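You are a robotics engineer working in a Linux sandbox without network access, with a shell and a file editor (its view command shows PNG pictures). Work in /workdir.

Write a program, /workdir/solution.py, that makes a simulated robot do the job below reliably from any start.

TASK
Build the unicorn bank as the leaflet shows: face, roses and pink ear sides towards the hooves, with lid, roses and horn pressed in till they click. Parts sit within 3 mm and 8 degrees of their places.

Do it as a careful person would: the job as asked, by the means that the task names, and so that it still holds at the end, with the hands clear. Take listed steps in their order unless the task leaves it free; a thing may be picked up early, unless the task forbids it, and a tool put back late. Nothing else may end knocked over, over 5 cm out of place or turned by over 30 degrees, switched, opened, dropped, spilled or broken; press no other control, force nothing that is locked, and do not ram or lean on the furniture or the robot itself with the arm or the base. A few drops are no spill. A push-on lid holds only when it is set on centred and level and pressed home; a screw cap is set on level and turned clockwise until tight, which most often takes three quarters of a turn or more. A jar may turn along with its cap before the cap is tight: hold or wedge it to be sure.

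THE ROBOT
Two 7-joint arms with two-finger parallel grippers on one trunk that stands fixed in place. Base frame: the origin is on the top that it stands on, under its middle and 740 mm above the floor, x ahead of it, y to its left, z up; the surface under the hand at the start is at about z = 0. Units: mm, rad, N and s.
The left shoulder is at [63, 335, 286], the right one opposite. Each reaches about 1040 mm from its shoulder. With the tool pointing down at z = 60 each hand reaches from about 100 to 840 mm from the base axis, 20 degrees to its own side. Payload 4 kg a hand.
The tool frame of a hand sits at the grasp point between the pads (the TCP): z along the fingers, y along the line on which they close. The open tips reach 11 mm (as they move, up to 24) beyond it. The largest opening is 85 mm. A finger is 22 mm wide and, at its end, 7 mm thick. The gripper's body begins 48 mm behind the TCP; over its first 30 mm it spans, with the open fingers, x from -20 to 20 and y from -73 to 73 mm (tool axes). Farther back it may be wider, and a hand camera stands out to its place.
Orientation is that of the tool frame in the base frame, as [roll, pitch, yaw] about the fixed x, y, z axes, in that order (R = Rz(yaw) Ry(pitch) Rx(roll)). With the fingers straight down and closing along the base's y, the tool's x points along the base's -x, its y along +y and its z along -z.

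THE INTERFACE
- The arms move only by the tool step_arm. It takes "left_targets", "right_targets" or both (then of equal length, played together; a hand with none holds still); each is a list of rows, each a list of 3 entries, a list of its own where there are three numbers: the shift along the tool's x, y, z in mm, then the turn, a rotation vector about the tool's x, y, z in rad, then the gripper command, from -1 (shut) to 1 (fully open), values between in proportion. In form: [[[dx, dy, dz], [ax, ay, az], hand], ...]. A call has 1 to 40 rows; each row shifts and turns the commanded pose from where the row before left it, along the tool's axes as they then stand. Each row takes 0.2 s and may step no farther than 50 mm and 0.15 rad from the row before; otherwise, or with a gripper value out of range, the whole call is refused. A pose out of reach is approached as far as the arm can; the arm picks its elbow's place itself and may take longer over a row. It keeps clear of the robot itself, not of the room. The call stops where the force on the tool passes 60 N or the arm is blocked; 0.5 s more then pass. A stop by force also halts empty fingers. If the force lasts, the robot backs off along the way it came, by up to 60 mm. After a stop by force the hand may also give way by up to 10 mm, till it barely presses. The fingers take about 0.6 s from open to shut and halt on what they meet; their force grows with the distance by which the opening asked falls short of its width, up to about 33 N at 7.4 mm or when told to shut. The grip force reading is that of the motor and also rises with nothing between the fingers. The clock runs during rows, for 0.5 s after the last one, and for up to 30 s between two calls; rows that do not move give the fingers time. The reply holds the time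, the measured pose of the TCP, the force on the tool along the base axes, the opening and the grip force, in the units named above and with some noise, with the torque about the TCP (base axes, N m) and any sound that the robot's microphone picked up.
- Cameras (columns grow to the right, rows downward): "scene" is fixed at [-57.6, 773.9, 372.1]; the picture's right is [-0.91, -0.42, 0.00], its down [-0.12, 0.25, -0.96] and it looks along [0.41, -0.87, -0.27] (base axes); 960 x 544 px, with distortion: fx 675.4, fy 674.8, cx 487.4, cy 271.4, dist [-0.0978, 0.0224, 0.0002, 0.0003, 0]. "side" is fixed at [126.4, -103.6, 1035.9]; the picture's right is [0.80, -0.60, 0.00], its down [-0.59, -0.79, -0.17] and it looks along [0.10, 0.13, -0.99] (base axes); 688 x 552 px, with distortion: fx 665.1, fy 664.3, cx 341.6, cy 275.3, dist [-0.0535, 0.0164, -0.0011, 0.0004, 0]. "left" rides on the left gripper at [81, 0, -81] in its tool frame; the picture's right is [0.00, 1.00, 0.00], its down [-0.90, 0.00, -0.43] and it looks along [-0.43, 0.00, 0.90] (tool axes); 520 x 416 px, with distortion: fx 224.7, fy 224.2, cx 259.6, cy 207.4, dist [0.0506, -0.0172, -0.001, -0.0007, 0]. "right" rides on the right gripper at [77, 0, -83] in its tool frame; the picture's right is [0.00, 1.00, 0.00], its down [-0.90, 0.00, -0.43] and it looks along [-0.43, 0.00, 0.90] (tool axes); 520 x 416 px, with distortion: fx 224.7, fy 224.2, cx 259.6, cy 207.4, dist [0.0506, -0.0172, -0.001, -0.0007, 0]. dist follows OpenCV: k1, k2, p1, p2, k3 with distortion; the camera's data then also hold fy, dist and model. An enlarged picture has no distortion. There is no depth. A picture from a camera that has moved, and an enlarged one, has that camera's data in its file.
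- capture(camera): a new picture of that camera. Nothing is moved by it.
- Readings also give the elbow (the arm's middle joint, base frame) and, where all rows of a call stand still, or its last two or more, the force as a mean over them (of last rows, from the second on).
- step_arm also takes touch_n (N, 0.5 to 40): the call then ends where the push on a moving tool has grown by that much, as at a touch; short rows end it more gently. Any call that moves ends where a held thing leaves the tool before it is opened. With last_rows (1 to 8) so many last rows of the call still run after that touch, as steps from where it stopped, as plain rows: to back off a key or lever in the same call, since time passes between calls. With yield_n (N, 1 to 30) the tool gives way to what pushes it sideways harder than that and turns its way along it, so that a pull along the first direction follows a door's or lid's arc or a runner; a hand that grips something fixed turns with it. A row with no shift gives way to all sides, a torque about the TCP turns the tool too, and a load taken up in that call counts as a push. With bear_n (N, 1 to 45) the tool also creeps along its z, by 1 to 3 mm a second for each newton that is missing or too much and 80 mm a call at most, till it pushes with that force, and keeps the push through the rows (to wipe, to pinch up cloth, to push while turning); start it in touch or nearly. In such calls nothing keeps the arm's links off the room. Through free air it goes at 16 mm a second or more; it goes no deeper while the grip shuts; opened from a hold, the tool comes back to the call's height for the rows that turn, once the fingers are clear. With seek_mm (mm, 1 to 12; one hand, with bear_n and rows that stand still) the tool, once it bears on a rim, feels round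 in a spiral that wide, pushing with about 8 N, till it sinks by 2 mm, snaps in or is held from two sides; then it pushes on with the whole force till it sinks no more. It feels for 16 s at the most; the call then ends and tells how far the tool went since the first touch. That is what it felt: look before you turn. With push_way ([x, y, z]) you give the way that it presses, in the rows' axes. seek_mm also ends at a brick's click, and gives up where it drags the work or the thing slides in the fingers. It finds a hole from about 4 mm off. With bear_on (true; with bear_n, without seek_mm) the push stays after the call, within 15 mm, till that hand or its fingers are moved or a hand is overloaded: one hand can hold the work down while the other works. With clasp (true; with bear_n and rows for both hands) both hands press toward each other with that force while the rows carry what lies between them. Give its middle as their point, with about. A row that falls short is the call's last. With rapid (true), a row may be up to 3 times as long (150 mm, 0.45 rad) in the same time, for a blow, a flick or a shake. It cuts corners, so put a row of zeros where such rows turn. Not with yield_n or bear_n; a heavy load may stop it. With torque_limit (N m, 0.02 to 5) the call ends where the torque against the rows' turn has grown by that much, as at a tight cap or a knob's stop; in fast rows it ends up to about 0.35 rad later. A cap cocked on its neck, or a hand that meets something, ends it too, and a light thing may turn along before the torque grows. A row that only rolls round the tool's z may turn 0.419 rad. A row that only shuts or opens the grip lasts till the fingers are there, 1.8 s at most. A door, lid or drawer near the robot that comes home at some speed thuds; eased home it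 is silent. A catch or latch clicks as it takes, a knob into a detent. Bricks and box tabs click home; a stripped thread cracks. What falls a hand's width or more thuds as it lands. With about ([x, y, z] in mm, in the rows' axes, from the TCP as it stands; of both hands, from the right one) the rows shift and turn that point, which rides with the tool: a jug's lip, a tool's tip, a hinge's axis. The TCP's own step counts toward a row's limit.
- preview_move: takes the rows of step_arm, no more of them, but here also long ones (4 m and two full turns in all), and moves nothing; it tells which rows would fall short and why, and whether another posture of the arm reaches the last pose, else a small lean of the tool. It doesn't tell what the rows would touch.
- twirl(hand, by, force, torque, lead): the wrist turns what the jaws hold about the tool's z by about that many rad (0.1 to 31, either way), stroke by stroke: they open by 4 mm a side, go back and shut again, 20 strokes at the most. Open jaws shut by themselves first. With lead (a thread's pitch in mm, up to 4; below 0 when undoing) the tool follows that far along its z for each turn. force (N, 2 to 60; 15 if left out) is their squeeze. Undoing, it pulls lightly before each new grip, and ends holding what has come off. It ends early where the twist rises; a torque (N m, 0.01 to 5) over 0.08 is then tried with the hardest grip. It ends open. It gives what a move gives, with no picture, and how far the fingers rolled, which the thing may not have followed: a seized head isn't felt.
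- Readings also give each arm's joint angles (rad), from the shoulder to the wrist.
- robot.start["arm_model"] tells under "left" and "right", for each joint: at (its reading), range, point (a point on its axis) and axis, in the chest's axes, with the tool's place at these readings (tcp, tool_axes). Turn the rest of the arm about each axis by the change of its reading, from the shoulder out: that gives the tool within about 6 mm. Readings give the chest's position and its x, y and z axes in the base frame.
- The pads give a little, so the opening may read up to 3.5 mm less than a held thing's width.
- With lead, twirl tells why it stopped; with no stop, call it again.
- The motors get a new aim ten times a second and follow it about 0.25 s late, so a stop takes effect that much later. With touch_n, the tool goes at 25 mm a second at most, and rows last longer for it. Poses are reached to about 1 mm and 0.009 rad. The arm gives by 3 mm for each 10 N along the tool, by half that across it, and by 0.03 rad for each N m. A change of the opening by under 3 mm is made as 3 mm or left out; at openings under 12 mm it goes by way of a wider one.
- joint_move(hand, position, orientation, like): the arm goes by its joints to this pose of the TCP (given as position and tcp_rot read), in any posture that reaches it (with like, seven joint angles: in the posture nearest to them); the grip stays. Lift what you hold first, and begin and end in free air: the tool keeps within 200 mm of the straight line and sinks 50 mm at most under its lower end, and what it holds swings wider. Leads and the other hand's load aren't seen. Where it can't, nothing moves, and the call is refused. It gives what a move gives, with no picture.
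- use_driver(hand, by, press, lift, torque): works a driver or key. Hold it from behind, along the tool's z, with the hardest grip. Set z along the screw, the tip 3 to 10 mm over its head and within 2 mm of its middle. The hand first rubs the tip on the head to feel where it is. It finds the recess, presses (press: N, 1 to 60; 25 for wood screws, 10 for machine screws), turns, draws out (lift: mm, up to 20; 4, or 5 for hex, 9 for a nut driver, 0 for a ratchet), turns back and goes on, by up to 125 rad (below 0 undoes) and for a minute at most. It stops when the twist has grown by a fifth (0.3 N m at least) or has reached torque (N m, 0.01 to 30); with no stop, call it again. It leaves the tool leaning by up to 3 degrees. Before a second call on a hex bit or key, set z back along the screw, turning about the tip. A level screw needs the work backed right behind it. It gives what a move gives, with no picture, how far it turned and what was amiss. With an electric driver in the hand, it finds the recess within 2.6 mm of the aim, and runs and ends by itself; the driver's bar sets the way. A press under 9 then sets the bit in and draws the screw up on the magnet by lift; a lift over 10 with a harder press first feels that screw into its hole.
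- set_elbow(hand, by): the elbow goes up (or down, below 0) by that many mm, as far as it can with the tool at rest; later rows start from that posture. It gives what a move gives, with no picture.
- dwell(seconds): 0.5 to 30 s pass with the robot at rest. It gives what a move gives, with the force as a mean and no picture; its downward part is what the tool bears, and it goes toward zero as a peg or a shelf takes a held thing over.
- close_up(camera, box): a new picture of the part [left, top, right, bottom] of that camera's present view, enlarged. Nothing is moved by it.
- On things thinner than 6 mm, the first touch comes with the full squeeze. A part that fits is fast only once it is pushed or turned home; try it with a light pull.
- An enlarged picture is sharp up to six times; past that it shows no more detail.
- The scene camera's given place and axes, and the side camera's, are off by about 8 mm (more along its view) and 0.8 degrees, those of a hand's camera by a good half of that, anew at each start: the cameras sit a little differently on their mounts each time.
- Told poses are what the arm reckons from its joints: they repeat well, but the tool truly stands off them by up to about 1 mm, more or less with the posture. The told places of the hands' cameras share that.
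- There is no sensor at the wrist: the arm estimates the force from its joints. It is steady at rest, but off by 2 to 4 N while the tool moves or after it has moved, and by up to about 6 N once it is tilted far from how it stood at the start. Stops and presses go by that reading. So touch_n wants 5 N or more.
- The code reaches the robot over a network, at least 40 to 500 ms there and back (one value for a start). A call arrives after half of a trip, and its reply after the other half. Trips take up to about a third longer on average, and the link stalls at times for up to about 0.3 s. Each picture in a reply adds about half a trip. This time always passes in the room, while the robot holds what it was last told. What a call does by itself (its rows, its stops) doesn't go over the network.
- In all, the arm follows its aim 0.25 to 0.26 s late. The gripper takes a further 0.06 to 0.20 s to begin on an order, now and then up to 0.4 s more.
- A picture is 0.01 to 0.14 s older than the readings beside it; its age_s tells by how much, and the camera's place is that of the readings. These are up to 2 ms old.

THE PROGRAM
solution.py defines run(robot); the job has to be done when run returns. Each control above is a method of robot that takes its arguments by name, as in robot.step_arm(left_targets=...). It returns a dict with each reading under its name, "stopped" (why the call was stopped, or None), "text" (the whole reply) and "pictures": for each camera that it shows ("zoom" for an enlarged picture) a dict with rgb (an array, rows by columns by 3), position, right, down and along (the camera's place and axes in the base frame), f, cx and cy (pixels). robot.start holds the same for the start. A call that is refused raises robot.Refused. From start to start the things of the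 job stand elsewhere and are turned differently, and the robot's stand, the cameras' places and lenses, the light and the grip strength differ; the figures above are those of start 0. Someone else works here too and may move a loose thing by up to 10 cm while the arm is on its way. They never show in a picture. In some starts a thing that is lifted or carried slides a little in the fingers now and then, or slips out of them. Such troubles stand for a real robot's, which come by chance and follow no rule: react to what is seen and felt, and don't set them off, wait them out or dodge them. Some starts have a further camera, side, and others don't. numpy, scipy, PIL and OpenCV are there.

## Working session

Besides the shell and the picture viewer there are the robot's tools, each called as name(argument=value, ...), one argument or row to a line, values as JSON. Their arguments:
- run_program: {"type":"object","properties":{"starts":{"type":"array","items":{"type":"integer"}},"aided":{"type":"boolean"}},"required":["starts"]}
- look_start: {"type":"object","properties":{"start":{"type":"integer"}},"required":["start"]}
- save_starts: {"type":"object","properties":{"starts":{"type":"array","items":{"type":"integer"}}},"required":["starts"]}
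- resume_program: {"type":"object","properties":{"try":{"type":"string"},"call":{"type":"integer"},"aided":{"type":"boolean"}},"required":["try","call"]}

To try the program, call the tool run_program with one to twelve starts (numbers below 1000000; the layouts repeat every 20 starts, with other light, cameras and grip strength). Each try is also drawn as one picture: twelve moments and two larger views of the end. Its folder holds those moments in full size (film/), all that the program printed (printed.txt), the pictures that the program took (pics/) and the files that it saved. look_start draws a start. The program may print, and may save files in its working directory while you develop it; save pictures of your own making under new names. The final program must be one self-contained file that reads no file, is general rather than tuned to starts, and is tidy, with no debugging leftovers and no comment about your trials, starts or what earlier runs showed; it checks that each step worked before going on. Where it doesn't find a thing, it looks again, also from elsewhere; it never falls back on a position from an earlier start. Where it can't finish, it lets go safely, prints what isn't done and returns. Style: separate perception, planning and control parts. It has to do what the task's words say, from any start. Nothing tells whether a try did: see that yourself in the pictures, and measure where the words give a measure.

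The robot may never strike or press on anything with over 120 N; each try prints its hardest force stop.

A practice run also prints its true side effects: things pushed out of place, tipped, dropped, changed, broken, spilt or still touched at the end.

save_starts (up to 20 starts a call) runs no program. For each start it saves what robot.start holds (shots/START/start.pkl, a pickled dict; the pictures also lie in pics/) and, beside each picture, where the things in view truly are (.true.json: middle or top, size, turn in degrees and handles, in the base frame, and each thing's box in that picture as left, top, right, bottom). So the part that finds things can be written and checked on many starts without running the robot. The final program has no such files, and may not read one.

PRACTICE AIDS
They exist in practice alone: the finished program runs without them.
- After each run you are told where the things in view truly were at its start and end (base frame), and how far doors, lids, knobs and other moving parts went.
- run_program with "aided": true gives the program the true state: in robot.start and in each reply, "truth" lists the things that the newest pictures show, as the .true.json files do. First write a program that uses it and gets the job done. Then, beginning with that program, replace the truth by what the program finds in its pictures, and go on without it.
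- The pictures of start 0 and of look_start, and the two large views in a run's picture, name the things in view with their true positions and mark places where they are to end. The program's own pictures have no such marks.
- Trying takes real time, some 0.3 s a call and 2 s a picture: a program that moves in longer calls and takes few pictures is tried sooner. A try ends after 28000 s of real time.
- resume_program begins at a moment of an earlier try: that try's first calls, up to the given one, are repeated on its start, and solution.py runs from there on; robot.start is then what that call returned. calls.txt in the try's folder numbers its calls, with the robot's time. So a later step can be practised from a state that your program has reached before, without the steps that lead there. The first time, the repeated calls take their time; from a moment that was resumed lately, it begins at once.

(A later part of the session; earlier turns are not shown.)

```bash
cd /workdir; cat src/c_finders.py
```

```text
# ======================================================================================
# Perception: the parts' outlines, and finding each part
# ======================================================================================

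Blob = namedtuple("Blob", "pixel place area mask")


def blobs(view, mask, height, least, most):
    """The patches of a mask whose area, seen at that height, lies in a range (mm2)."""
    count, labels, stats, centres = cv2.connectedComponentsWithStats(mask.astype(np.uint8))
    found = []
    for index in range(1, count):
        place = view.at_height(centres[index], height)
        ray = view.rays(centres[index])
        area = stats[index, cv2.CC_STAT_AREA] / view.scale(place) ** 2 / norm(ray)
        if least <= area <= most:
            found.append(Blob(centres[index], place, area, labels == index))
    return found


def disc_kernel(diameter):
    size = max(3, int(diameter) | 1)
    return cv2.getStructuringElement(cv2.MORPH_ELLIPSE, (size, size))


def colour_mask(view, colour, gap=0):
    mask = (tint(view.rgb, colour) > 1).astype(np.uint8)
    return cv2.morphologyEx(mask, cv2.MORPH_CLOSE, disc_kernel(gap)) if gap else mask


# ---- cup -----------------------------------------------------------------------------

HOOF_SOLIDS = [solid_of([(0, HOOF_RADIUS), (HOOF_HEIGHT, HOOF_RADIUS)]) + hoof for hoof in HOOVES]
FOOT_SOLID = solid_of([(0, CUP_FOOT), (FOOT_HEIGHT, CUP_FOOT)], 96)


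def foot_outline(view, pose):
    foot = silhouette(view, pose, FOOT_SOLID, "light", 3)
    hidden = np.any([covered(view, pose, foot.points, hoof, 2) for hoof in HOOF_SOLIDS], axis=0)
    return [only(foot, ~hidden)] + [silhouette(view, pose, hoof, "pink", 2) for hoof in HOOF_SOLIDS]


def cup_outline(view, pose):
    rim = solid_of([(CUP_HEIGHT - 2, CUP_OUTER), (CUP_HEIGHT, CUP_OUTER)], 96)
    return foot_outline(view, pose) + [silhouette(view, pose, rim, "any", 3)]


def hoof_pairs(view):
    """Cup poses that would explain two pink patches as its hooves."""
    patches = blobs(view, colour_mask(view, "pink", 3 * view.scale(view.eye * [1, 1, 0])),
                    HOOF_HEIGHT / 2, 200, 900)
    for a, b in itertools.permutations(patches, 2):
        if abs(norm(b.place - a.place) - norm(HOOVES[1] - HOOVES[0])) < 7:
            along = b.place - a.place
            pose = level_frame((a.place + b.place) * [0.5, 0.5, 0], np.arctan2(along[1], along[0]))
            yield pose @ frame(place=-HOOVES.mean(0))


def find_cup(view):
    loose = STANDING if view.camera.calibrated else STANDING + [0, 0, 5, 0.01, 0.01, 0]
    return best_fit(fit_outline(foot_outline, guess, [view], (6, 4, 2, 1, 1), loose)
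                    for guess in hoof_pairs(view))


# ---- sleeve --------------------------------------------------------------------------

def sleeve_outline(view, pose):
    return [contour(view, pose, circle(SLEEVE_OUTER, count=120), "light", 3),
            contour(view, pose, circle(SLEEVE_INNER, count=120), "light", 3, inward=True)]


def find_sleeve(view, cup):
    """Look for the sleeve's bright rim as a ring in the plane where it stands."""
    height, step = SLEEVE_HEIGHT + 6, 1.5
    corners = view.at_height(grid((0, view.size[0]), (0, view.size[1])), height)[:, :2]
    low = np.maximum(corners.min(0), view.eye[:2] - 450)
    high = np.minimum(corners.max(0), view.eye[:2] + 450)
    xs, ys = np.meshgrid(*(np.arange(a, b, step) for a, b in zip(low, high)))
    plane = np.dstack([xs, ys, np.full_like(xs, height)])
    pixels = view.project(plane)
    white = view.sample(pixels, view.rgb.min(2))
    ridge = cv2.morphologyEx(white, cv2.MORPH_TOPHAT, disc_kernel(7 / step)) / (white + 20)
    ridge = np.minimum(ridge, 0.12) * view.holds(pixels)
    span = np.arange(-38, 39) * step
    radius = np.hypot(*np.meshgrid(span, span)) - (SLEEVE_OUTER + SLEEVE_INNER) / 2
    ring = np.exp(-(radius / 2.5) ** 2) - 0.3 * np.exp(-(radius / 8) ** 2)
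    votes = cv2.filter2D(ridge.astype(np.float32), -1, ring, borderType=cv2.BORDER_CONSTANT)
    if cup is not None:
        votes[norm(plane[..., :2] - cup[:2, 3]) < 60] = 0
    fits = []
    for _ in range(3):
        place = plane.reshape(-1, 3)[votes.argmax()]
        votes[norm(plane - place) < 15] = 0
        freedom = np.array([10, 10, 3, 0.05, 0.05, 1e-3])
        fits.append(fit_outline(sleeve_outline, frame(place=place), [view],
                                (6, 5, 4, 3, 2, 1, 1), freedom))
    return best_fit(fits)


def find_face(views, pose):
    """The sleeve's pose turned so that -y runs through the face, and the cheeks seen."""
    angles = np.arange(360) * DEG
    around = np.c_[np.sin(angles), -np.cos(angles), np.zeros(360)]
    wall = around * SLEEVE_OUTER - Z * (CHEEK_DEPTH + np.linspace(-2.5, 2.5, 5))[:, None, None]
    wall, outward = apply(pose, wall), around @ pose[:3, :3].T
    pink, weight = np.zeros(360), np.zeros(360)
    for view in views:
        facing = np.sum(unit(view.eye - wall[2]) * outward, 1)
        facing = facing * (facing > 0.1) * view.sees(wall[2])
        pink += facing * (tint(view.sample(view.project(wall)), "pink") > 0.8).mean(0)
        weight += facing
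    evidence = np.where(weight > 0, 2 * pink / np.maximum(weight, 1e-9) - 1, 0)
    cheek = np.exp(-(wrap(angles[:, None] - angles) / (7 * DEG)) ** 2)
    cheek = cheek @ evidence / cheek[0].sum()
    offset = int(round(CHEEK_ANGLE / DEG))
    pair = np.array([np.roll(cheek, offset), np.roll(cheek, -offset)])
    best = (pair.sum(0) + 2 * np.maximum(pair, 0).sum(0)).argmax()
    return pose @ level_frame((0, 0, 0), angles[best]), int((pair[:, best] > 0.2).sum())


# ---- lid -----------------------------------------------------------------------------

MANE_BOX = MANE_FOOT + MANE_SIZE * [(-0.5, -0.5, 0), (0.5, 0.5, 1)] + [[-1], [1]]


def part_box(name):
    """A box round a part that stands in the lid, in the lid's frame."""
    half, height = ((13, 3), 42) if name in EAR_SLOTS else \
        ((11, 11), 18 if name in ROSE_HOLES else 60)
    return SEATS[name] + [(-half[0], -half[1], -1), (*half, height)]


def lid_model(filled=()):
    """The outline of the lid when the named parts already stand in it."""
    loops = [circle(HOLE_RADIUS, SEATS[name], 24) for name in (*ROSE_HOLES, *HORN_HOLE)]
    loops += [rectangle(SEATS[name], *SLOT_SIZE) for name in EAR_SLOTS]
    loops.append(rectangle(COIN_SLOT, *COIN_SLOT_SIZE))
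    boxes = [MANE_BOX] + [part_box(name) for name in filled]

    def outline(view, pose):
        parts = [contour(view, pose, loop, "dark") for loop in loops]
        parts.append(contour(view, pose, circle(LID_RADIUS, count=96), "light", 3))
        return [only(part, ~view.behind(apply(pose, part.points), pose, boxes)) for part in parts]
    return outline


def find_lid(view, plane):
    """Look for the pattern of the lid's holes, on about the x-y plane of the given pose."""
    white = view.rgb.min(2)
    scale = view.scale(view.on_plane(view.size / 2, plane[:3, 3], plane[:3, 2]))
    face = cv2.morphologyEx(view.grey, cv2.MORPH_CLOSE, disc_kernel(9 * scale))
    plain = cv2.morphologyEx(white, cv2.MORPH_CLOSE, disc_kernel(9 * scale)) > 0.75 * face
    count, _, stats, centres = cv2.connectedComponentsWithStats(
        ((view.grey < 0.68 * face) & plain).astype(np.uint8))
    areas = stats[1:, cv2.CC_STAT_AREA] / scale ** 2
    pixels = centres[1:][(areas > 7) & (areas < 90)][:150]
    if len(pixels) < 5:
        return best_fit([])
    spots = apply(inverse(plane), view.on_plane(pixels, plane[:3, 3], plane[:3, 2])) @ [1, 1j, 0]
    seats = np.array(list(SEATS.values()))
    pattern, guesses = seats @ [1, 1j, 0], []
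    for i, j in itertools.combinations(range(len(pattern)), 2):
        ratio = (spots[None] - spots[:, None]) / (pattern[j] - pattern[i])
        a, b = np.nonzero(np.abs(np.abs(ratio) - 1) < 0.14)
        expected = spots[a, None] + ratio[a, b, None] * (pattern - pattern[i])
        gaps = np.abs(expected[..., None] - spots)
        costs = np.minimum(gaps.min(2), 3.5).sum(1)
        guesses += [(costs[k], ratio[a[k], b[k]], expected[k], gaps[k]) for k in costs.argsort()[:2]]
    fits, tried = [], []
    for _, ratio, expected, gaps in sorted(guesses, key=lambda guess: guess[0]):
        matched = gaps.min(1) < 3.5
        if matched.sum() < 5 or any(np.abs(expected - old).max() < 8 for old in tried):
            continue
        tried.append(expected)
        origin = expected[0] - ratio * pattern[0]
        guess = plane @ level_frame((origin.real, origin.imag, 0), np.angle(ratio))
        seen = pixels[gaps.argmin(1)[matched]]
        change = least_squares(lambda x: np.r_[
            (view.project(apply(nudged(guess, x), seats[matched])) - seen).ravel(), x[3:5] * 4],
            np.zeros(6), x_scale=FREE).x
        fits.append(fit_outline(lid_model(), nudged(guess, change), [view], (2, 1.5, 1, 0.6)))
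        if len(fits) == 4 or fits[-1].support > 0.7:
            break
    return best_fit(fits)


def calibrate(camera, sightings):
    """Correct a camera's mount so that its (view, lid pose) pairs agree; returns the misfit."""
    marks = np.array([*SEATS.values(), COIN_SLOT])
    seen = [view.project(apply(lid, marks)) for view, lid in sightings]
    before, first = camera.correction, sightings[0][1]

    def misfit(x):
        camera.correction = nudged(np.eye(4), x[:6])
        lid = nudged(first, x[6:])
        errors = [(view.project(apply(lid, marks)) - pixels).ravel() / view.scale(lid[:3, 3])
                  for (view, _), pixels in zip(sightings, seen)]
        return np.concatenate(errors + [0.15 * x[:6] / [4, 4, 4, 0.008, 0.008, 0.008]])

    solution = least_squares(misfit, np.zeros(12), x_scale=np.r_[FREE, FREE]).x
    worst = np.abs(misfit(solution)[:-6]).max()
    camera.calibrated = worst < 0.8
    if not camera.calibrated:
        camera.correction = before
    return nudged(first, solution[6:]), worst




# ---- roses and horn ------------------------------------------------------------------

def peg_outlines(view, pose, colour, body, rims, cover):
    """The outline of a coloured, turned body on a wooden peg; cover hides a part of it."""
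    eye, peg_solid = apply(inverse(pose), view.eye), solid_of(PEG, 24)
    peg = silhouette(view, pose, peg_solid, "wood", 0.7)
    peg = only(peg, peg.points[:, 2] < -0.7)
    outer = silhouette(view, pose, body, colour, 0.7)
    if eye[2] < 0:
        outer = only(outer, ~covered(view, pose, outer.points, peg_solid, 0.7))
    else:
        peg = only(peg, ~covered(view, pose, peg.points, body, 0.7))
    if cover is not None:
        outer = only(outer, ~covered(view, pose, outer.points, cover, 1.0))
        peg = peg if eye[2] < 0 else only(peg, ~covered(view, pose, peg.points, cover, 1.0))
    outlines, rise = [outer, peg], unit(eye)[2]
    for (height, radius), (least, most) in rims:
        if least < rise < most:
            rim = contour(view, pose, circle(radius, Z * height, 48), "any", 1.2)
            outlines.append(only(rim, rim.points[:, :2] @ unit(eye[:2]) > 0.35 * radius))
    return outlines


DISC_SOLID, PETAL_SOLID, HORN_SOLID = (solid_of(profile, 48)
                                       for profile in (ROSE_DISC, ROSE_PETALS, HORN_BODY))


def peg_model(name):
    if name == "horn":
        return lambda view, pose: peg_outlines(view, pose, "yellow", HORN_SOLID,
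                                               [(HORN_BODY[0], (-0.95, -0.1))], None)
    rims = [(ROSE_DISC[0], (-0.95, -0.1)), (ROSE_DISC[1], (-0.3, 0.45))]
    return lambda view, pose: peg_outlines(view, pose, name, DISC_SOLID, rims, PETAL_SOLID)


def overlap(view, pose, solids, mask):
    """How well a mask agrees with the picture of some convex solids (1 at best)."""
    drawn = np.zeros(mask.shape, np.uint8)
    for solid in solids:
        hull = cv2.convexHull(view.project(apply(pose, solid)).astype(np.float32))
        cv2.fillConvexPoly(drawn, np.rint(hull).astype(np.int32), 1)
    return (mask & (drawn > 0)).sum() / max((mask | (drawn > 0)).sum(), 1)


def long_axis(view, blob, height):
    """The blob's length, and its direction from its broad end to its narrow one."""
    points = view.at_height(np.argwhere(blob.mask)[:, ::-1], height)
    points -= points.mean(0)
    way = np.linalg.eigh(points.T @ points)[1][:, -1]
    along = points @ way
    return np.ptp(along), way * np.sign(np.mean(along ** 3))


def peg_blobs(view, name):
    """The patches that have the colour and size of that rose or of the horn."""
    colour = "yellow" if name == "horn" else name
    scale = view.scale(view.at_height(view.size / 2, 0))
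    mask = colour_mask(view, colour, (3 if colour == "yellow" else 1.5) * scale)
    found = blobs(view, mask, 14, *((350, 1600) if name == "horn" else (150, 620)))
    return [blob for blob in found if (long_axis(view, blob, 14)[0] > 38) == (name == "horn")]


def fit_peg_part(view, name, blob):
    """The pose of the rose or horn that best explains a patch of its colour."""
    if name == "horn":
        way = long_axis(view, blob, 14)[1]
        axes = [turn(Z * yaw) @ way + Z * rise for yaw in (-0.1, 0, 0.1) for rise in (-0.2, 0.15)]
        solids, middle = [HORN_SOLID], 21.0
    else:
        axes = [heading(yaw * DEG) + Z * rise for rise, step in ((0.05, 15), (1, 30))
                for yaw in range(0, 360, step)] + [Z, -Z]
        solids, middle = [DISC_SOLID, PETAL_SOLID], 7.5
    model, freedom = peg_model(name), np.array([4, 4, 4, 0.1, 0.1, 0.1])
    place = view.at_height(blob.pixel, 14)
    fits = [Fit(axis_frame(place - middle * unit(axis), axis), 0) for axis in axes]
    for reaches, kept in (((2.5, 1.8, 1.2), 6), ((2, 1.2, 0.8, 0.6), 1)):
        fits = [fit_outline(model, fit.pose, [view], reaches, freedom) for fit in fits]
        fits.sort(key=lambda fit: -fit.support * overlap(view, fit.pose, solids, blob.mask) ** 2)
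        fits = fits[:kept]
    return fits[0]


# ---- ears ----------------------------------------------------------------------------

EAR_SOLID = np.vstack([mirrored(EAR_OUTLINE, side * EAR_THICKNESS / 2) for side in (-1, 1)])
TAB_SOLID = grid(np.array([-0.5, 0.5]) * EAR_TAB[0], np.array([-0.5, 0.5]) * EAR_THICKNESS,
                 (-EAR_TAB[1], 0))


def ear_model(lowest):
    """The outline of an ear that is hidden below that height of its own."""
    def outline(view, pose):
        parts = [silhouette(view, pose, EAR_SOLID, "any"), silhouette(view, pose, TAB_SOLID, "any")]
        parts = [only(part, ~covered(view, pose, part.points, other, 0.7))
                 for part, other in zip(parts, (TAB_SOLID, EAR_SOLID))]
        if unit(apply(inverse(pose), view.eye))[1] < -0.15:
            parts.append(contour(view, pose, mirrored(EAR_PINK, -EAR_THICKNESS / 2), "pink"))
        return [only(part, part.points[:, 2] > lowest) for part in parts]
    return outline


# ---- boards and leaflet --------------------------------------------------------------

MAP_STEP = 3.0
MAP = np.dstack([*np.meshgrid(np.arange(-150, 850, MAP_STEP), np.arange(-600, 750, MAP_STEP),
                              indexing="ij"), np.zeros((334, 450))])


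def map_of(view, height):
    """A view's colours on a map of the table at that height, and where it has any."""
    points = MAP + Z * height
    return view.sample(view.project(points)), view.sees(points)


def best_box(evidence, size, yaws):
    """The level pose of the box that holds the most evidence on the map, and its mean."""
    best = (-np.inf, None)
    for yaw in yaws:
        warp = cv2.getRotationMatrix2D(np.array(evidence.shape[::-1]) / 2, -yaw / DEG, 1)
        turned = cv2.warpAffine(evidence.astype(np.float32), warp, evidence.shape[::-1])
        means = cv2.blur(turned, tuple(int(side / MAP_STEP) | 1 for side in size[::-1]),
                         borderType=cv2.BORDER_CONSTANT)
        _, mean, _, spot = cv2.minMaxLoc(means)
        column, row = cv2.invertAffineTransform(warp) @ [*spot, 1]
        if mean > best[0]:
            best = mean, level_frame(MAP[0, 0] + MAP_STEP * np.array([row, column, 0]), yaw)
    return best[::-1]


def board_outline(view, pose):
    return [contour(view, pose, rectangle(Z * BOARD_TOP, BOARD_SIZE, BOARD_SIZE), "wood", 5)]


def hole_contrast(views, board):
    """How dark the places are where this board would have its rack holes."""
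    contrasts = []
    for view in views:
        near = apply(board, RACK_HOLES[:, None] + grid(range(-8, 9, 2), range(-8, 9, 2), (0,)))
        grey = view.sample(view.project(near), view.grey)
        seen = view.sees(near).all(1) & (np.median(tint(view.sample(view.project(near)), "wood"),
                                                   axis=1) > 1)
        contrasts.append(seen * (1 - grey.min(1) / np.median(grey, axis=1)))
    return np.median(np.max(contrasts, axis=0))


def find_boards(views):
    """The poses of the plain board and of the one with the racks, by name."""
    wood, bare = np.zeros((2, *MAP.shape[:2]), bool)
    for view in views:
        colours, seen = map_of(view, BOARD_TOP)
        wood |= seen & (tint(colours, "wood") > 1.2)
        bare |= seen & (np.ptp(colours, axis=2) < 0.2 * colours.max(2))
    evidence, boards = np.where(wood, 1.0, -0.4 * bare), []
    for _ in range(2):
        guess, mean = best_box(evidence, (BOARD_SIZE, BOARD_SIZE), np.arange(-45, 45, 3) * DEG)
        if mean > 0.25:
            boards.append(fit_outline(board_outline, guess, views, (12, 8, 5, 3), STANDING).pose)
            evidence[np.abs(apply(inverse(guess), MAP)).max(2) < BOARD_SIZE / 2 + 10] = -1
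    turned = [(board @ level_frame((0, 0, 0), quarter * np.pi / 2), index)
              for index, board in enumerate(boards) for quarter in range(4)]
    contrasts = [hole_contrast(views, board) for board, _ in turned]
    if max(contrasts, default=0) < 0.2:
        return {}
    rack, index = turned[np.argmax(contrasts)]
    return {"rack": rack, **{"board": board for board in boards[:index] + boards[index + 1:]}}


def find_leaflet(views):
    """The pose of the leaflet's lower edge: a long step from the table to white, or None."""
    edge = np.zeros(MAP.shape[:2], bool)
    for view in views:
        colours, seen = map_of(view, 0)
        near, far = np.roll(colours, 2, 0), np.roll(colours, -1, 0)
        edge |= (np.roll(seen, 2, 0) & np.roll(seen, -1, 0) & (far.min(2) > 1.15 * near.max(2))
                 & (near.min(2) > 30) & (MAP[..., 0] < 660))
    pose, mean = best_box(edge, (6, LEAFLET_WIDTH), np.arange(-30, 30.5) * DEG)
    return pose @ level_frame((0, 0, 0), -np.pi / 2) if mean > 0.4 else None
```

```bash
cd /workdir; cat src/d_arm.py src/e_routes.py
```

```text
# ======================================================================================
# Planning: the arms' kinematics, and clearance from what stands in the room
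# ======================================================================================

def turns(axis, angles):
    """Rotation matrices about one unit axis, for an array of angles."""
    cross = np.cross(np.eye(3), axis)
    angles = np.asarray(angles)[..., None, None]
    return np.eye(3) + np.sin(angles) * cross + (1 - np.cos(angles)) * (cross @ cross)


def ball_angles(rotations):
    """Both sets of z-y-z angles of each rotation, along a new last but one axis."""
    first = np.arctan2(rotations[..., 1, 2], rotations[..., 0, 2])
    bend = np.arccos(np.clip(rotations[..., 2, 2], -1, 1))
    last = np.arctan2(rotations[..., 2, 1], -rotations[..., 2, 0])
    return wrap(np.stack([np.stack([first, bend, last], -1),
                          np.stack([first + np.pi, -bend, last + np.pi], -1)], -2))


class Arm:
    """An arm's joints.  Postures are solved for a ball shoulder, a hinge and a ball wrist."""

    SWIVELS = np.arange(-75, 76, 15) * DEG      # the elbow's lean from straight up

    def __init__(self, model, chest):
        self.limits = np.array(model["range"])
        self.zero = np.array(model["at"])
        self.points = apply(chest, model["point"])
        self.axes = unit(model["axis"]) @ chest[:3, :3].T
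        self.tool = chest @ frame(np.transpose(model["tool_axes"]), model["tcp"])
        links = self.links(np.zeros(7))
        axes = np.einsum("jab,jb->ja", links[:, :3, :3], self.axes)
        self.upright = np.column_stack([np.cross(axes[1], Z), axes[1], Z])
        self.signs = np.sign([axis @ (axes[1] if j % 2 else Z) for j, axis in enumerate(axes)])
        self.flange = self.upright.T @ (links[6] @ self.tool)[:3, :3]
        self.shoulder = self.points[1]
        self.lengths = norm(np.diff([*self.points[1::2], self.tool[:3, 3]], axis=0))

    def links(self, postures):
        """How each link has moved from the model's posture, as (..., 7, 4, 4)."""
        moved, links = np.eye(4), []
        for point, axis, angle in zip(self.points, self.axes,
                                      np.moveaxis(postures - self.zero, -1, 0)):
            step = np.zeros(np.shape(angle) + (4, 4))
            step[..., :3, :3] = turns(axis, angle)
            step[..., :3, 3] = point - step[..., :3, :3] @ point
            step[..., 3, 3] = 1
            moved = moved @ step
            links.append(moved)
        return np.stack(links, -3)

    def place(self, postures):
        """The tool's poses, and the elbow's and the wrist's places."""
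        links = self.links(postures)
        elbow, wrist = (links[..., j, :3, :] @ np.r_[self.points[j], 1] for j in (3, 5))
        return links[..., 6, :, :] @ self.tool, elbow, wrist

    def postures(self, tools):
        """For n tool poses: postures (n, k, 7), their elbows (n, k, 3) and their slack (n, k).

        Slack is the least distance to a joint's limit, below 0 where there is no such posture.
        """
        upper, fore, hand = self.lengths
        wrists = tools[:, :3, 3] - hand * tools[:, :3, 2]
        span, way = norm(wrists - self.shoulder), unit(wrists - self.shoulder)
        bend = np.arccos(np.clip((span ** 2 - upper ** 2 - fore ** 2) / (2 * upper * fore), -1, 1))
        side = unit(np.cross(Z, way))
        lean = (np.cos(self.SWIVELS)[:, None] * np.cross(way, side)[:, None]
                + np.sin(self.SWIVELS)[:, None] * side[:, None])
        rise = np.arctan2(fore * np.sin(bend), upper + fore * np.cos(bend))[:, None, None]
        along = np.cos(rise) * way[:, None] + np.sin(rise) * lean
        hinge = self.signs[3] * np.cross(lean, way[:, None])
        at_shoulder = self.upright.T @ np.stack([np.cross(hinge, along), hinge, along], -1)
        forearm = at_shoulder @ turns(Y, self.signs[3] * bend)[:, None]
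        at_wrist = (np.swapaxes(forearm, -1, -2)
                    @ (self.upright.T @ tools[:, :3, :3] @ self.flange.T)[:, None])
        postures = np.zeros((len(tools), len(self.SWIVELS), 2, 2, 7))
        postures[..., :3] = ball_angles(at_shoulder)[:, :, :, None] * self.signs[:3]
        postures[..., 3] = bend[:, None, None, None]
        postures[..., 4:] = ball_angles(at_wrist)[:, :, None] * self.signs[4:]
        postures = postures.reshape(len(tools), -1, 7)
        elbows = np.repeat(self.shoulder + upper * along, 4, axis=1)
        return postures, elbows, self.slack(postures)

    def slack(self, postures):
        return np.minimum(postures - self.limits[:, 0], self.limits[:, 1] - postures).min(-1)

    def exact(self, posture, tool):
        """The nearby posture that puts the tool at just that pose."""
        weights = np.array([1, 1, 1, 300, 300, 300])
        for _ in range(4):
            links = self.links(posture)
            axes = np.einsum("jab,jb->ja", links[:, :3, :3], self.axes)
            points = np.einsum("jab,jb->ja", links[:, :3, :3], self.points) + links[:, :3, 3]
            reached = links[6] @ self.tool
            slopes = (np.c_[np.cross(axes, reached[:3, 3] - points), axes] * weights).T
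            posture = posture + slopes.T @ np.linalg.solve(
                slopes @ slopes.T + 400 * np.eye(6), difference(reached, tool) * weights)
        return posture


Solid = namedtuple("Solid", "pose half radius")
Solid.__doc__ = "A box about the pose's origin, grown by the radius in its x-y plane."


def block(width, depth, low, high, at=(0, 0, 0)):
    return Solid(frame(place=np.add(at, Z * (low + high) / 2)),
                 np.array([width, depth, high - low]) / 2, 0.0)


def post(radius, low, high, at=(0, 0, 0)):
    return block(0, 0, low, high, at)._replace(radius=radius)


def placed(pose, solids):
    return [solid._replace(pose=pose @ solid.pose) for solid in solids]


def rod(start, end, radius):
    return placed(axis_frame(start, end - start),
                  [post(radius, -radius, norm(end - start) + radius)])


def boxes_of(solid):
    """The solid's pose, and boxes in it that together cover it."""
    corners = [solid.half + 1.1 * solid.radius * heading(angle * DEG) for angle in (20, 37, 53, 70)]
    return solid.pose, [np.array([-corner, corner]) for corner in corners[:4 if solid.radius else 1]]


PEG_SHAPE = [post(2.75, -PEG_LENGTH, 0)]
BOARD_SHAPE = [block(BOARD_SIZE, BOARD_SIZE, 0, BOARD_TOP)]
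SHAPES = {
    "cup": [post(CUP_FOOT, 0, FOOT_HEIGHT), post(CUP_OUTER, 0, CUP_HEIGHT)]
           + [post(HOOF_RADIUS, 0, HOOF_HEIGHT + 2, hoof) for hoof in HOOVES],
    "sleeve": [post(SLEEVE_OUTER, -SLEEVE_HEIGHT, 0)],
    "lid": [post(LID_RADIUS, -LID_DEPTH, 0), block(*MANE_SIZE[:2], 0, MANE_SIZE[2], MANE_FOOT)],
    "rose": PEG_SHAPE + [post(9.5, 0, 6), post(10.5, 6, 17)],
    "horn": PEG_SHAPE + [post(10.5, 0, 19), post(9, 19, 30), post(6.5, 30, 44), post(3.5, 44, 60)],
    "ear": [block(EAR_TAB[0], EAR_THICKNESS, -EAR_TAB[1], 0), block(25, EAR_THICKNESS, 0, 27),
            block(17, EAR_THICKNESS, 27, 41)],
    "board": BOARD_SHAPE,
    "rack": BOARD_SHAPE + [block(*size, 0, RACK_TOP, at) for size, at in RACK_BLOCKS],
    "leaflet": [block(LEAFLET_WIDTH, 130, 0, 100, Y * 130)] + placed(
        frame(turn(X * LEAFLET_SLOPE)),
        [block(LEAFLET_WIDTH + 20, LEAFLET_LENGTH, -40, 4, Y * LEAFLET_LENGTH / 2)]),
}
# The table, the trunk, and the bounds that keep the arms off the walls and the shelf ahead.
SURROUNDINGS = [block(4000, 4000, -200, 0), block(195, 90, 0, 135), post(45, 0, 1100, X * -20),
                block(4000, 200, 0, 1500, Y * -665), block(200, 4000, 0, 1500, X * 780),
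                block(400, 4000, 595, 690, X * 625), block(400, 4000, 510, 690, X * 730)]

# The gripper behind its fingers, as spheres (x, y, z, radius) with a margin.
HAND_BODY = np.array(
    [(x, y, -70, 22) for x in (-4, 4) for y in (-53, -26, 0, 26, 53)]
    + [(0, y, -92, 26) for y in (-35, 0, 35)] + [(0, 0, z, 46) for z in range(-135, -320, -30)]
    + [(82, 0, -99, 32), (50, 0, -108, 22)] + [(62, y, -153, 25) for y in (-28, 0, 28)]
    + [(-46, y, z, 17) for y in (-9, 9) for z in (-95, -112)], float)


def finger_points(opening):
    """Points on both fingers, as spheres without a radius."""
    counts = [(5, 2, 8), (3, 2, 6), (3, 4, 3)] * 2
    return as_spheres(np.vstack([grid(*map(np.linspace, *box, count))
                                 for box, count in zip(finger_boxes(opening), counts)]))


def as_spheres(points, radius=0.0):
    return np.concatenate([points, np.full_like(points[..., :1], radius)], -1)


def surface_points(solids):
    """A few points on the edges of some solids."""
    ring = circle(1, count=12)
    return np.vstack([apply(solid.pose, np.sign(ring + 1e-3) * solid.half * [1, 1, 0]
                            + ring * solid.radius + Z * side * solid.half[2])
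                      for solid in solids for side in (-1, 0, 1)])


def carried(tools, spheres):
    """Spheres of the tool's frame at each of n tool poses, as (n, m, 4)."""
    moved = np.empty((len(tools), *spheres.shape))
    moved[..., :3] = spheres[:, :3] @ np.swapaxes(tools[:, :3, :3], 1, 2) + tools[:, None, :3, 3]
    moved[..., 3] = spheres[:, 3]
    return moved


def gaps(spheres, solids, enough=40.0):
    """Each sphere's distance from the nearest solid, up to a distance that is enough."""
    points, radii = spheres[..., :3].reshape(-1, 3).astype(np.float32), spheres[..., 3].ravel()
    least = np.full(len(points), enough)
    low, high = points.min(0), points.max(0)
    for solid in solids:
        axes, centre = solid.pose[:3, :3], solid.pose[:3, 3]
        span = np.abs(axes) @ (solid.half + [solid.radius, solid.radius, 0])
        if np.max(np.maximum(low - centre, centre - high) - span) > enough + radii.max():
            continue
        x, y, z = (np.abs((points - np.float32(centre)) @ np.float32(axes))
                   - np.float32(solid.half)).T
        flat = outside(x, y) - solid.radius
        least = np.minimum(least, outside(flat, z) - radii)
    return least.reshape(spheres.shape[:-1])


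def outside(a, b):
    """The signed distance from a corner, given those from its two sides."""
    return np.sqrt(np.maximum(a, 0) ** 2 + np.maximum(b, 0) ** 2) + np.minimum(np.maximum(a, b), 0)


def line_of(start, end, shares, radius):
    """Spheres at some shares of the way between two arrays of points."""
    start, end = np.broadcast_arrays(start, end)
    shares = np.array(shares)[:, None]
    return as_spheres(start[..., None, :] * (1 - shares) + end[..., None, :] * shares, radius)


def limb_spheres(arm, elbows, wrists):
    return np.concatenate([line_of(arm.shoulder, elbows, (0.5, 0.75, 1), 62),
                           line_of(elbows, wrists, (0.25, 0.5, 0.75, 1), 56)], -2)


def column_of(arm):
    return [post(62, 0, arm.shoulder[2] + 55, arm.points[0] * [1, 1, 0])]


def arm_solids(arm, posture):
    """An arm as it stands, for the other one to keep clear of."""
    tool, elbow, wrist = arm.place(posture)
    return (column_of(arm) + rod(arm.shoulder, elbow, 70) + rod(elbow, wrist, 65)
            + placed(tool, [post(62, -320, -100), post(115, -175, -45), post(80, -45, 35)]))


def kind_of(name):
    return "rose" if name in ROSE_HOLES else "ear" if name in EAR_SLOTS else name


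class Room:
    """Where the things were last seen, and which of them are built in."""

    def __init__(self):
        self.poses = {}
        self.built = []

    def solids(self, without=()):
        return SURROUNDINGS + [solid for name, pose in self.poses.items() if name not in without
                               for solid in placed(pose, SHAPES[kind_of(name)])]
# ======================================================================================
# Planning: where a hand can work, and how it gets there
# ======================================================================================

def raised(tools, height):
    tools = np.array(tools)
    tools[..., 2, 3] += height
    return tools


def hand_costs(tools, opening, solids, lift):
    """The cost of tight places for a hand that comes straight down on each tool pose."""
    costs = np.zeros(len(tools))
    for spheres, heights, weight in ((HAND_BODY, (0, lift / 2, lift), 4.0),
                                     (finger_points(opening), (0, 5, 12, 24, 45), 2.0)):
        fit = np.isfinite(costs)
        if not fit.any():
            break
        least = np.min([gaps(carried(raised(tools[fit], height), spheres), solids, 10).min(1)
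                        for height in heights], axis=0)
        costs[fit] += np.where(least > 0, weight / (np.abs(least) + 0.7), np.inf)
    return costs


def posture_costs(arm, tools, solids, lift):
    """For each tool pose: the postures at that height above it, and what working so costs."""
    costs, ends = np.repeat(0.8 * arm.SWIVELS ** 2, 4), []
    for height in (0, lift):
        poses = raised(tools, height)
        postures, elbows, slack = arm.postures(poses)
        wrists = poses[:, None, :3, 3] - arm.lengths[2] * poses[:, None, :3, 2]
        clear = gaps(limb_spheres(arm, elbows[:, ::4], wrists), solids).min(-1).repeat(4, 1)
        slack = np.minimum(slack, np.minimum(postures[..., 3] - 0.3, np.abs(postures[..., 5])))
        costs = costs + np.where((slack > 0.06) & (clear > 0),
                                 0.1 / (np.abs(slack) + 1e-3) + 6 / (np.abs(clear) + 10), np.inf)
        ends.append(postures)
    return ends[1], np.where(np.abs(ends[1] - ends[0]).max(-1) < 0.9, costs, np.inf)


def site_costs(arm, tools, opening, solids, lift):
    """What it costs this arm to work at each tool pose; infinite where it can't."""
    costs = posture_costs(arm, tools, solids, lift)[1].min(1)
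    fit = np.isfinite(costs)
    if fit.any():
        costs[fit] += hand_costs(tools[fit], opening, solids + column_of(arm), lift)
    return costs


def stride(a, b):
    """How far apart two postures are; a roll of the wrist counts for little."""
    return norm((a - b) * [1, 1.5, 0.7, 1.5, 0.7, 1, 0.3])


class Router:
    """Finds a chain of postures between which an arm can move by its joints."""

    def __init__(self, arm, solids, opening, load):
        self.arm, self.solids = arm, solids
        tips = grid((0,), (-opening / 2 - 5, opening / 2 + 5), (-30, -10, 10))
        self.spheres = np.vstack([HAND_BODY + [0, 0, 0, 8], as_spheres(tips, 30),
                                  as_spheres(np.reshape(load, (-1, 3)), 15)])

    def clearance(self, postures):
        tools, elbows, wrists = self.arm.place(postures)
        hand = carried(tools, self.spheres)
        upper_arm = line_of(self.arm.shoulder, elbows, np.linspace(0, 1, 7), 55)
        own = norm(hand[:, None, :, :3] - upper_arm[:, :, None, :3]) - hand[:, None, :, 3] - 55
        return np.min([gaps(hand, self.solids + column_of(self.arm)).min(1), own.min((1, 2)),
                       gaps(limb_spheres(self.arm, elbows, wrists), self.solids).min(1)], axis=0)

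    def passable(self, a, b):
        """Whether the straight move is clear, or at least no tighter than its ends."""
        postures = np.linspace(a, b, int(np.abs(a - b).max() / 0.05) + 3)
        clear = self.clearance(postures)
        shares = np.linspace(0, 1, len(postures))
        return np.all(clear >= np.minimum(clear[0], 0) * (1 - shares)
                      + np.minimum(clear[-1], 0) * shares - 1)

    def detours(self, start, goal):
        """Postures to go by: above and behind the direct way, and in front of the shoulder."""
        direct = np.linspace(start, goal, 4)
        tools = self.arm.place(direct)[0]
        front = self.arm.shoulder * [1, 0.7, 0] + [230, 0, 320]
        stops = [(posture, shifted(tool, shift)) for posture, tool in zip(direct, tools)
                 for shift in ((0, 0, 70), (0, 0, 170), (80, 0, 110), (-70, 0, 10), (-80, 0, 110),
                               (-150, 0, 60))]
        stops += [(posture, frame(turn(Z * yaw) @ DOWN, front)) for posture in (start, goal)
                  for yaw in np.arange(4) * np.pi / 2]
        postures, _, slack = self.arm.postures(np.array([tool for _, tool in stops]))
        strides = stride(postures, np.array([near for near, _ in stops])[:, None])
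        best = np.where(slack > 0.1, strides, np.inf).argmin(1)
        postures = postures[np.arange(len(stops)), best]
        return postures[(self.arm.slack(postures) > 0.1) & (self.clearance(postures) > 0)]

    def route(self, start, goal):
        """The postures after the start, or None."""
        if self.passable(start, goal):
            return self.in_legs([start, goal])
        nodes = [start, goal, *self.detours(start, goal)]
        queue, reached = [(0.0, 0.0, [0])], set()
        while queue:
            _, length, path = heapq.heappop(queue)
            if path[-1] in reached or len(path) > 1 and not self.passable(nodes[path[-2]],
                                                                          nodes[path[-1]]):
                continue
            if path[-1] == 1:
                return self.in_legs([nodes[index] for index in path])
            reached.add(path[-1])
            for index, node in enumerate(nodes):
                so_far = length + stride(nodes[path[-1]], node) + 0.3
                heapq.heappush(queue, (so_far + stride(node, goal), so_far, path + [index]))
        return None

    def in_legs(self, postures):
        """Halve the moves on which the tool would swing wide or sink."""
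        legs = []
        for a, b in zip(postures, postures[1:]):
            places = self.arm.place(np.linspace(a, b, 9))[0][:, :3, 3]
            swings = norm(places - np.linspace(places[0], places[-1], 9)).max() > 110
            sinks = places[:, 2].min() < places[[0, -1], 2].min() - 25
            legs += self.in_legs([a, (a + b) / 2, b]) if swings or sinks else [b]
        return legs


def routes_to(router, start, tools, costs, opening, lift, near):
    """The best of some tool poses, each with a route to the height above it.

    From there the arm can come straight down on the pose with its fingers at that opening.
    """
    arm, solids = router.arm, router.solids
    postures, working = posture_costs(arm, tools, solids, lift)
    working = working + 0.35 * stride(postures, start)
    costs = costs + working.min(1)
    fit = np.isfinite(costs)
    if fit.any():
        costs[fit] += hand_costs(tools[fit], opening, near + column_of(arm), lift)
    for index in costs.argsort()[:6]:
        for choice in working[index].argsort()[:2]:
            if np.isfinite(costs[index] + working[index, choice]):
                goal = arm.exact(postures[index, choice], raised(tools[index], lift))
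                route = router.route(start, goal)
                if route:
                    yield tools[index], route
```

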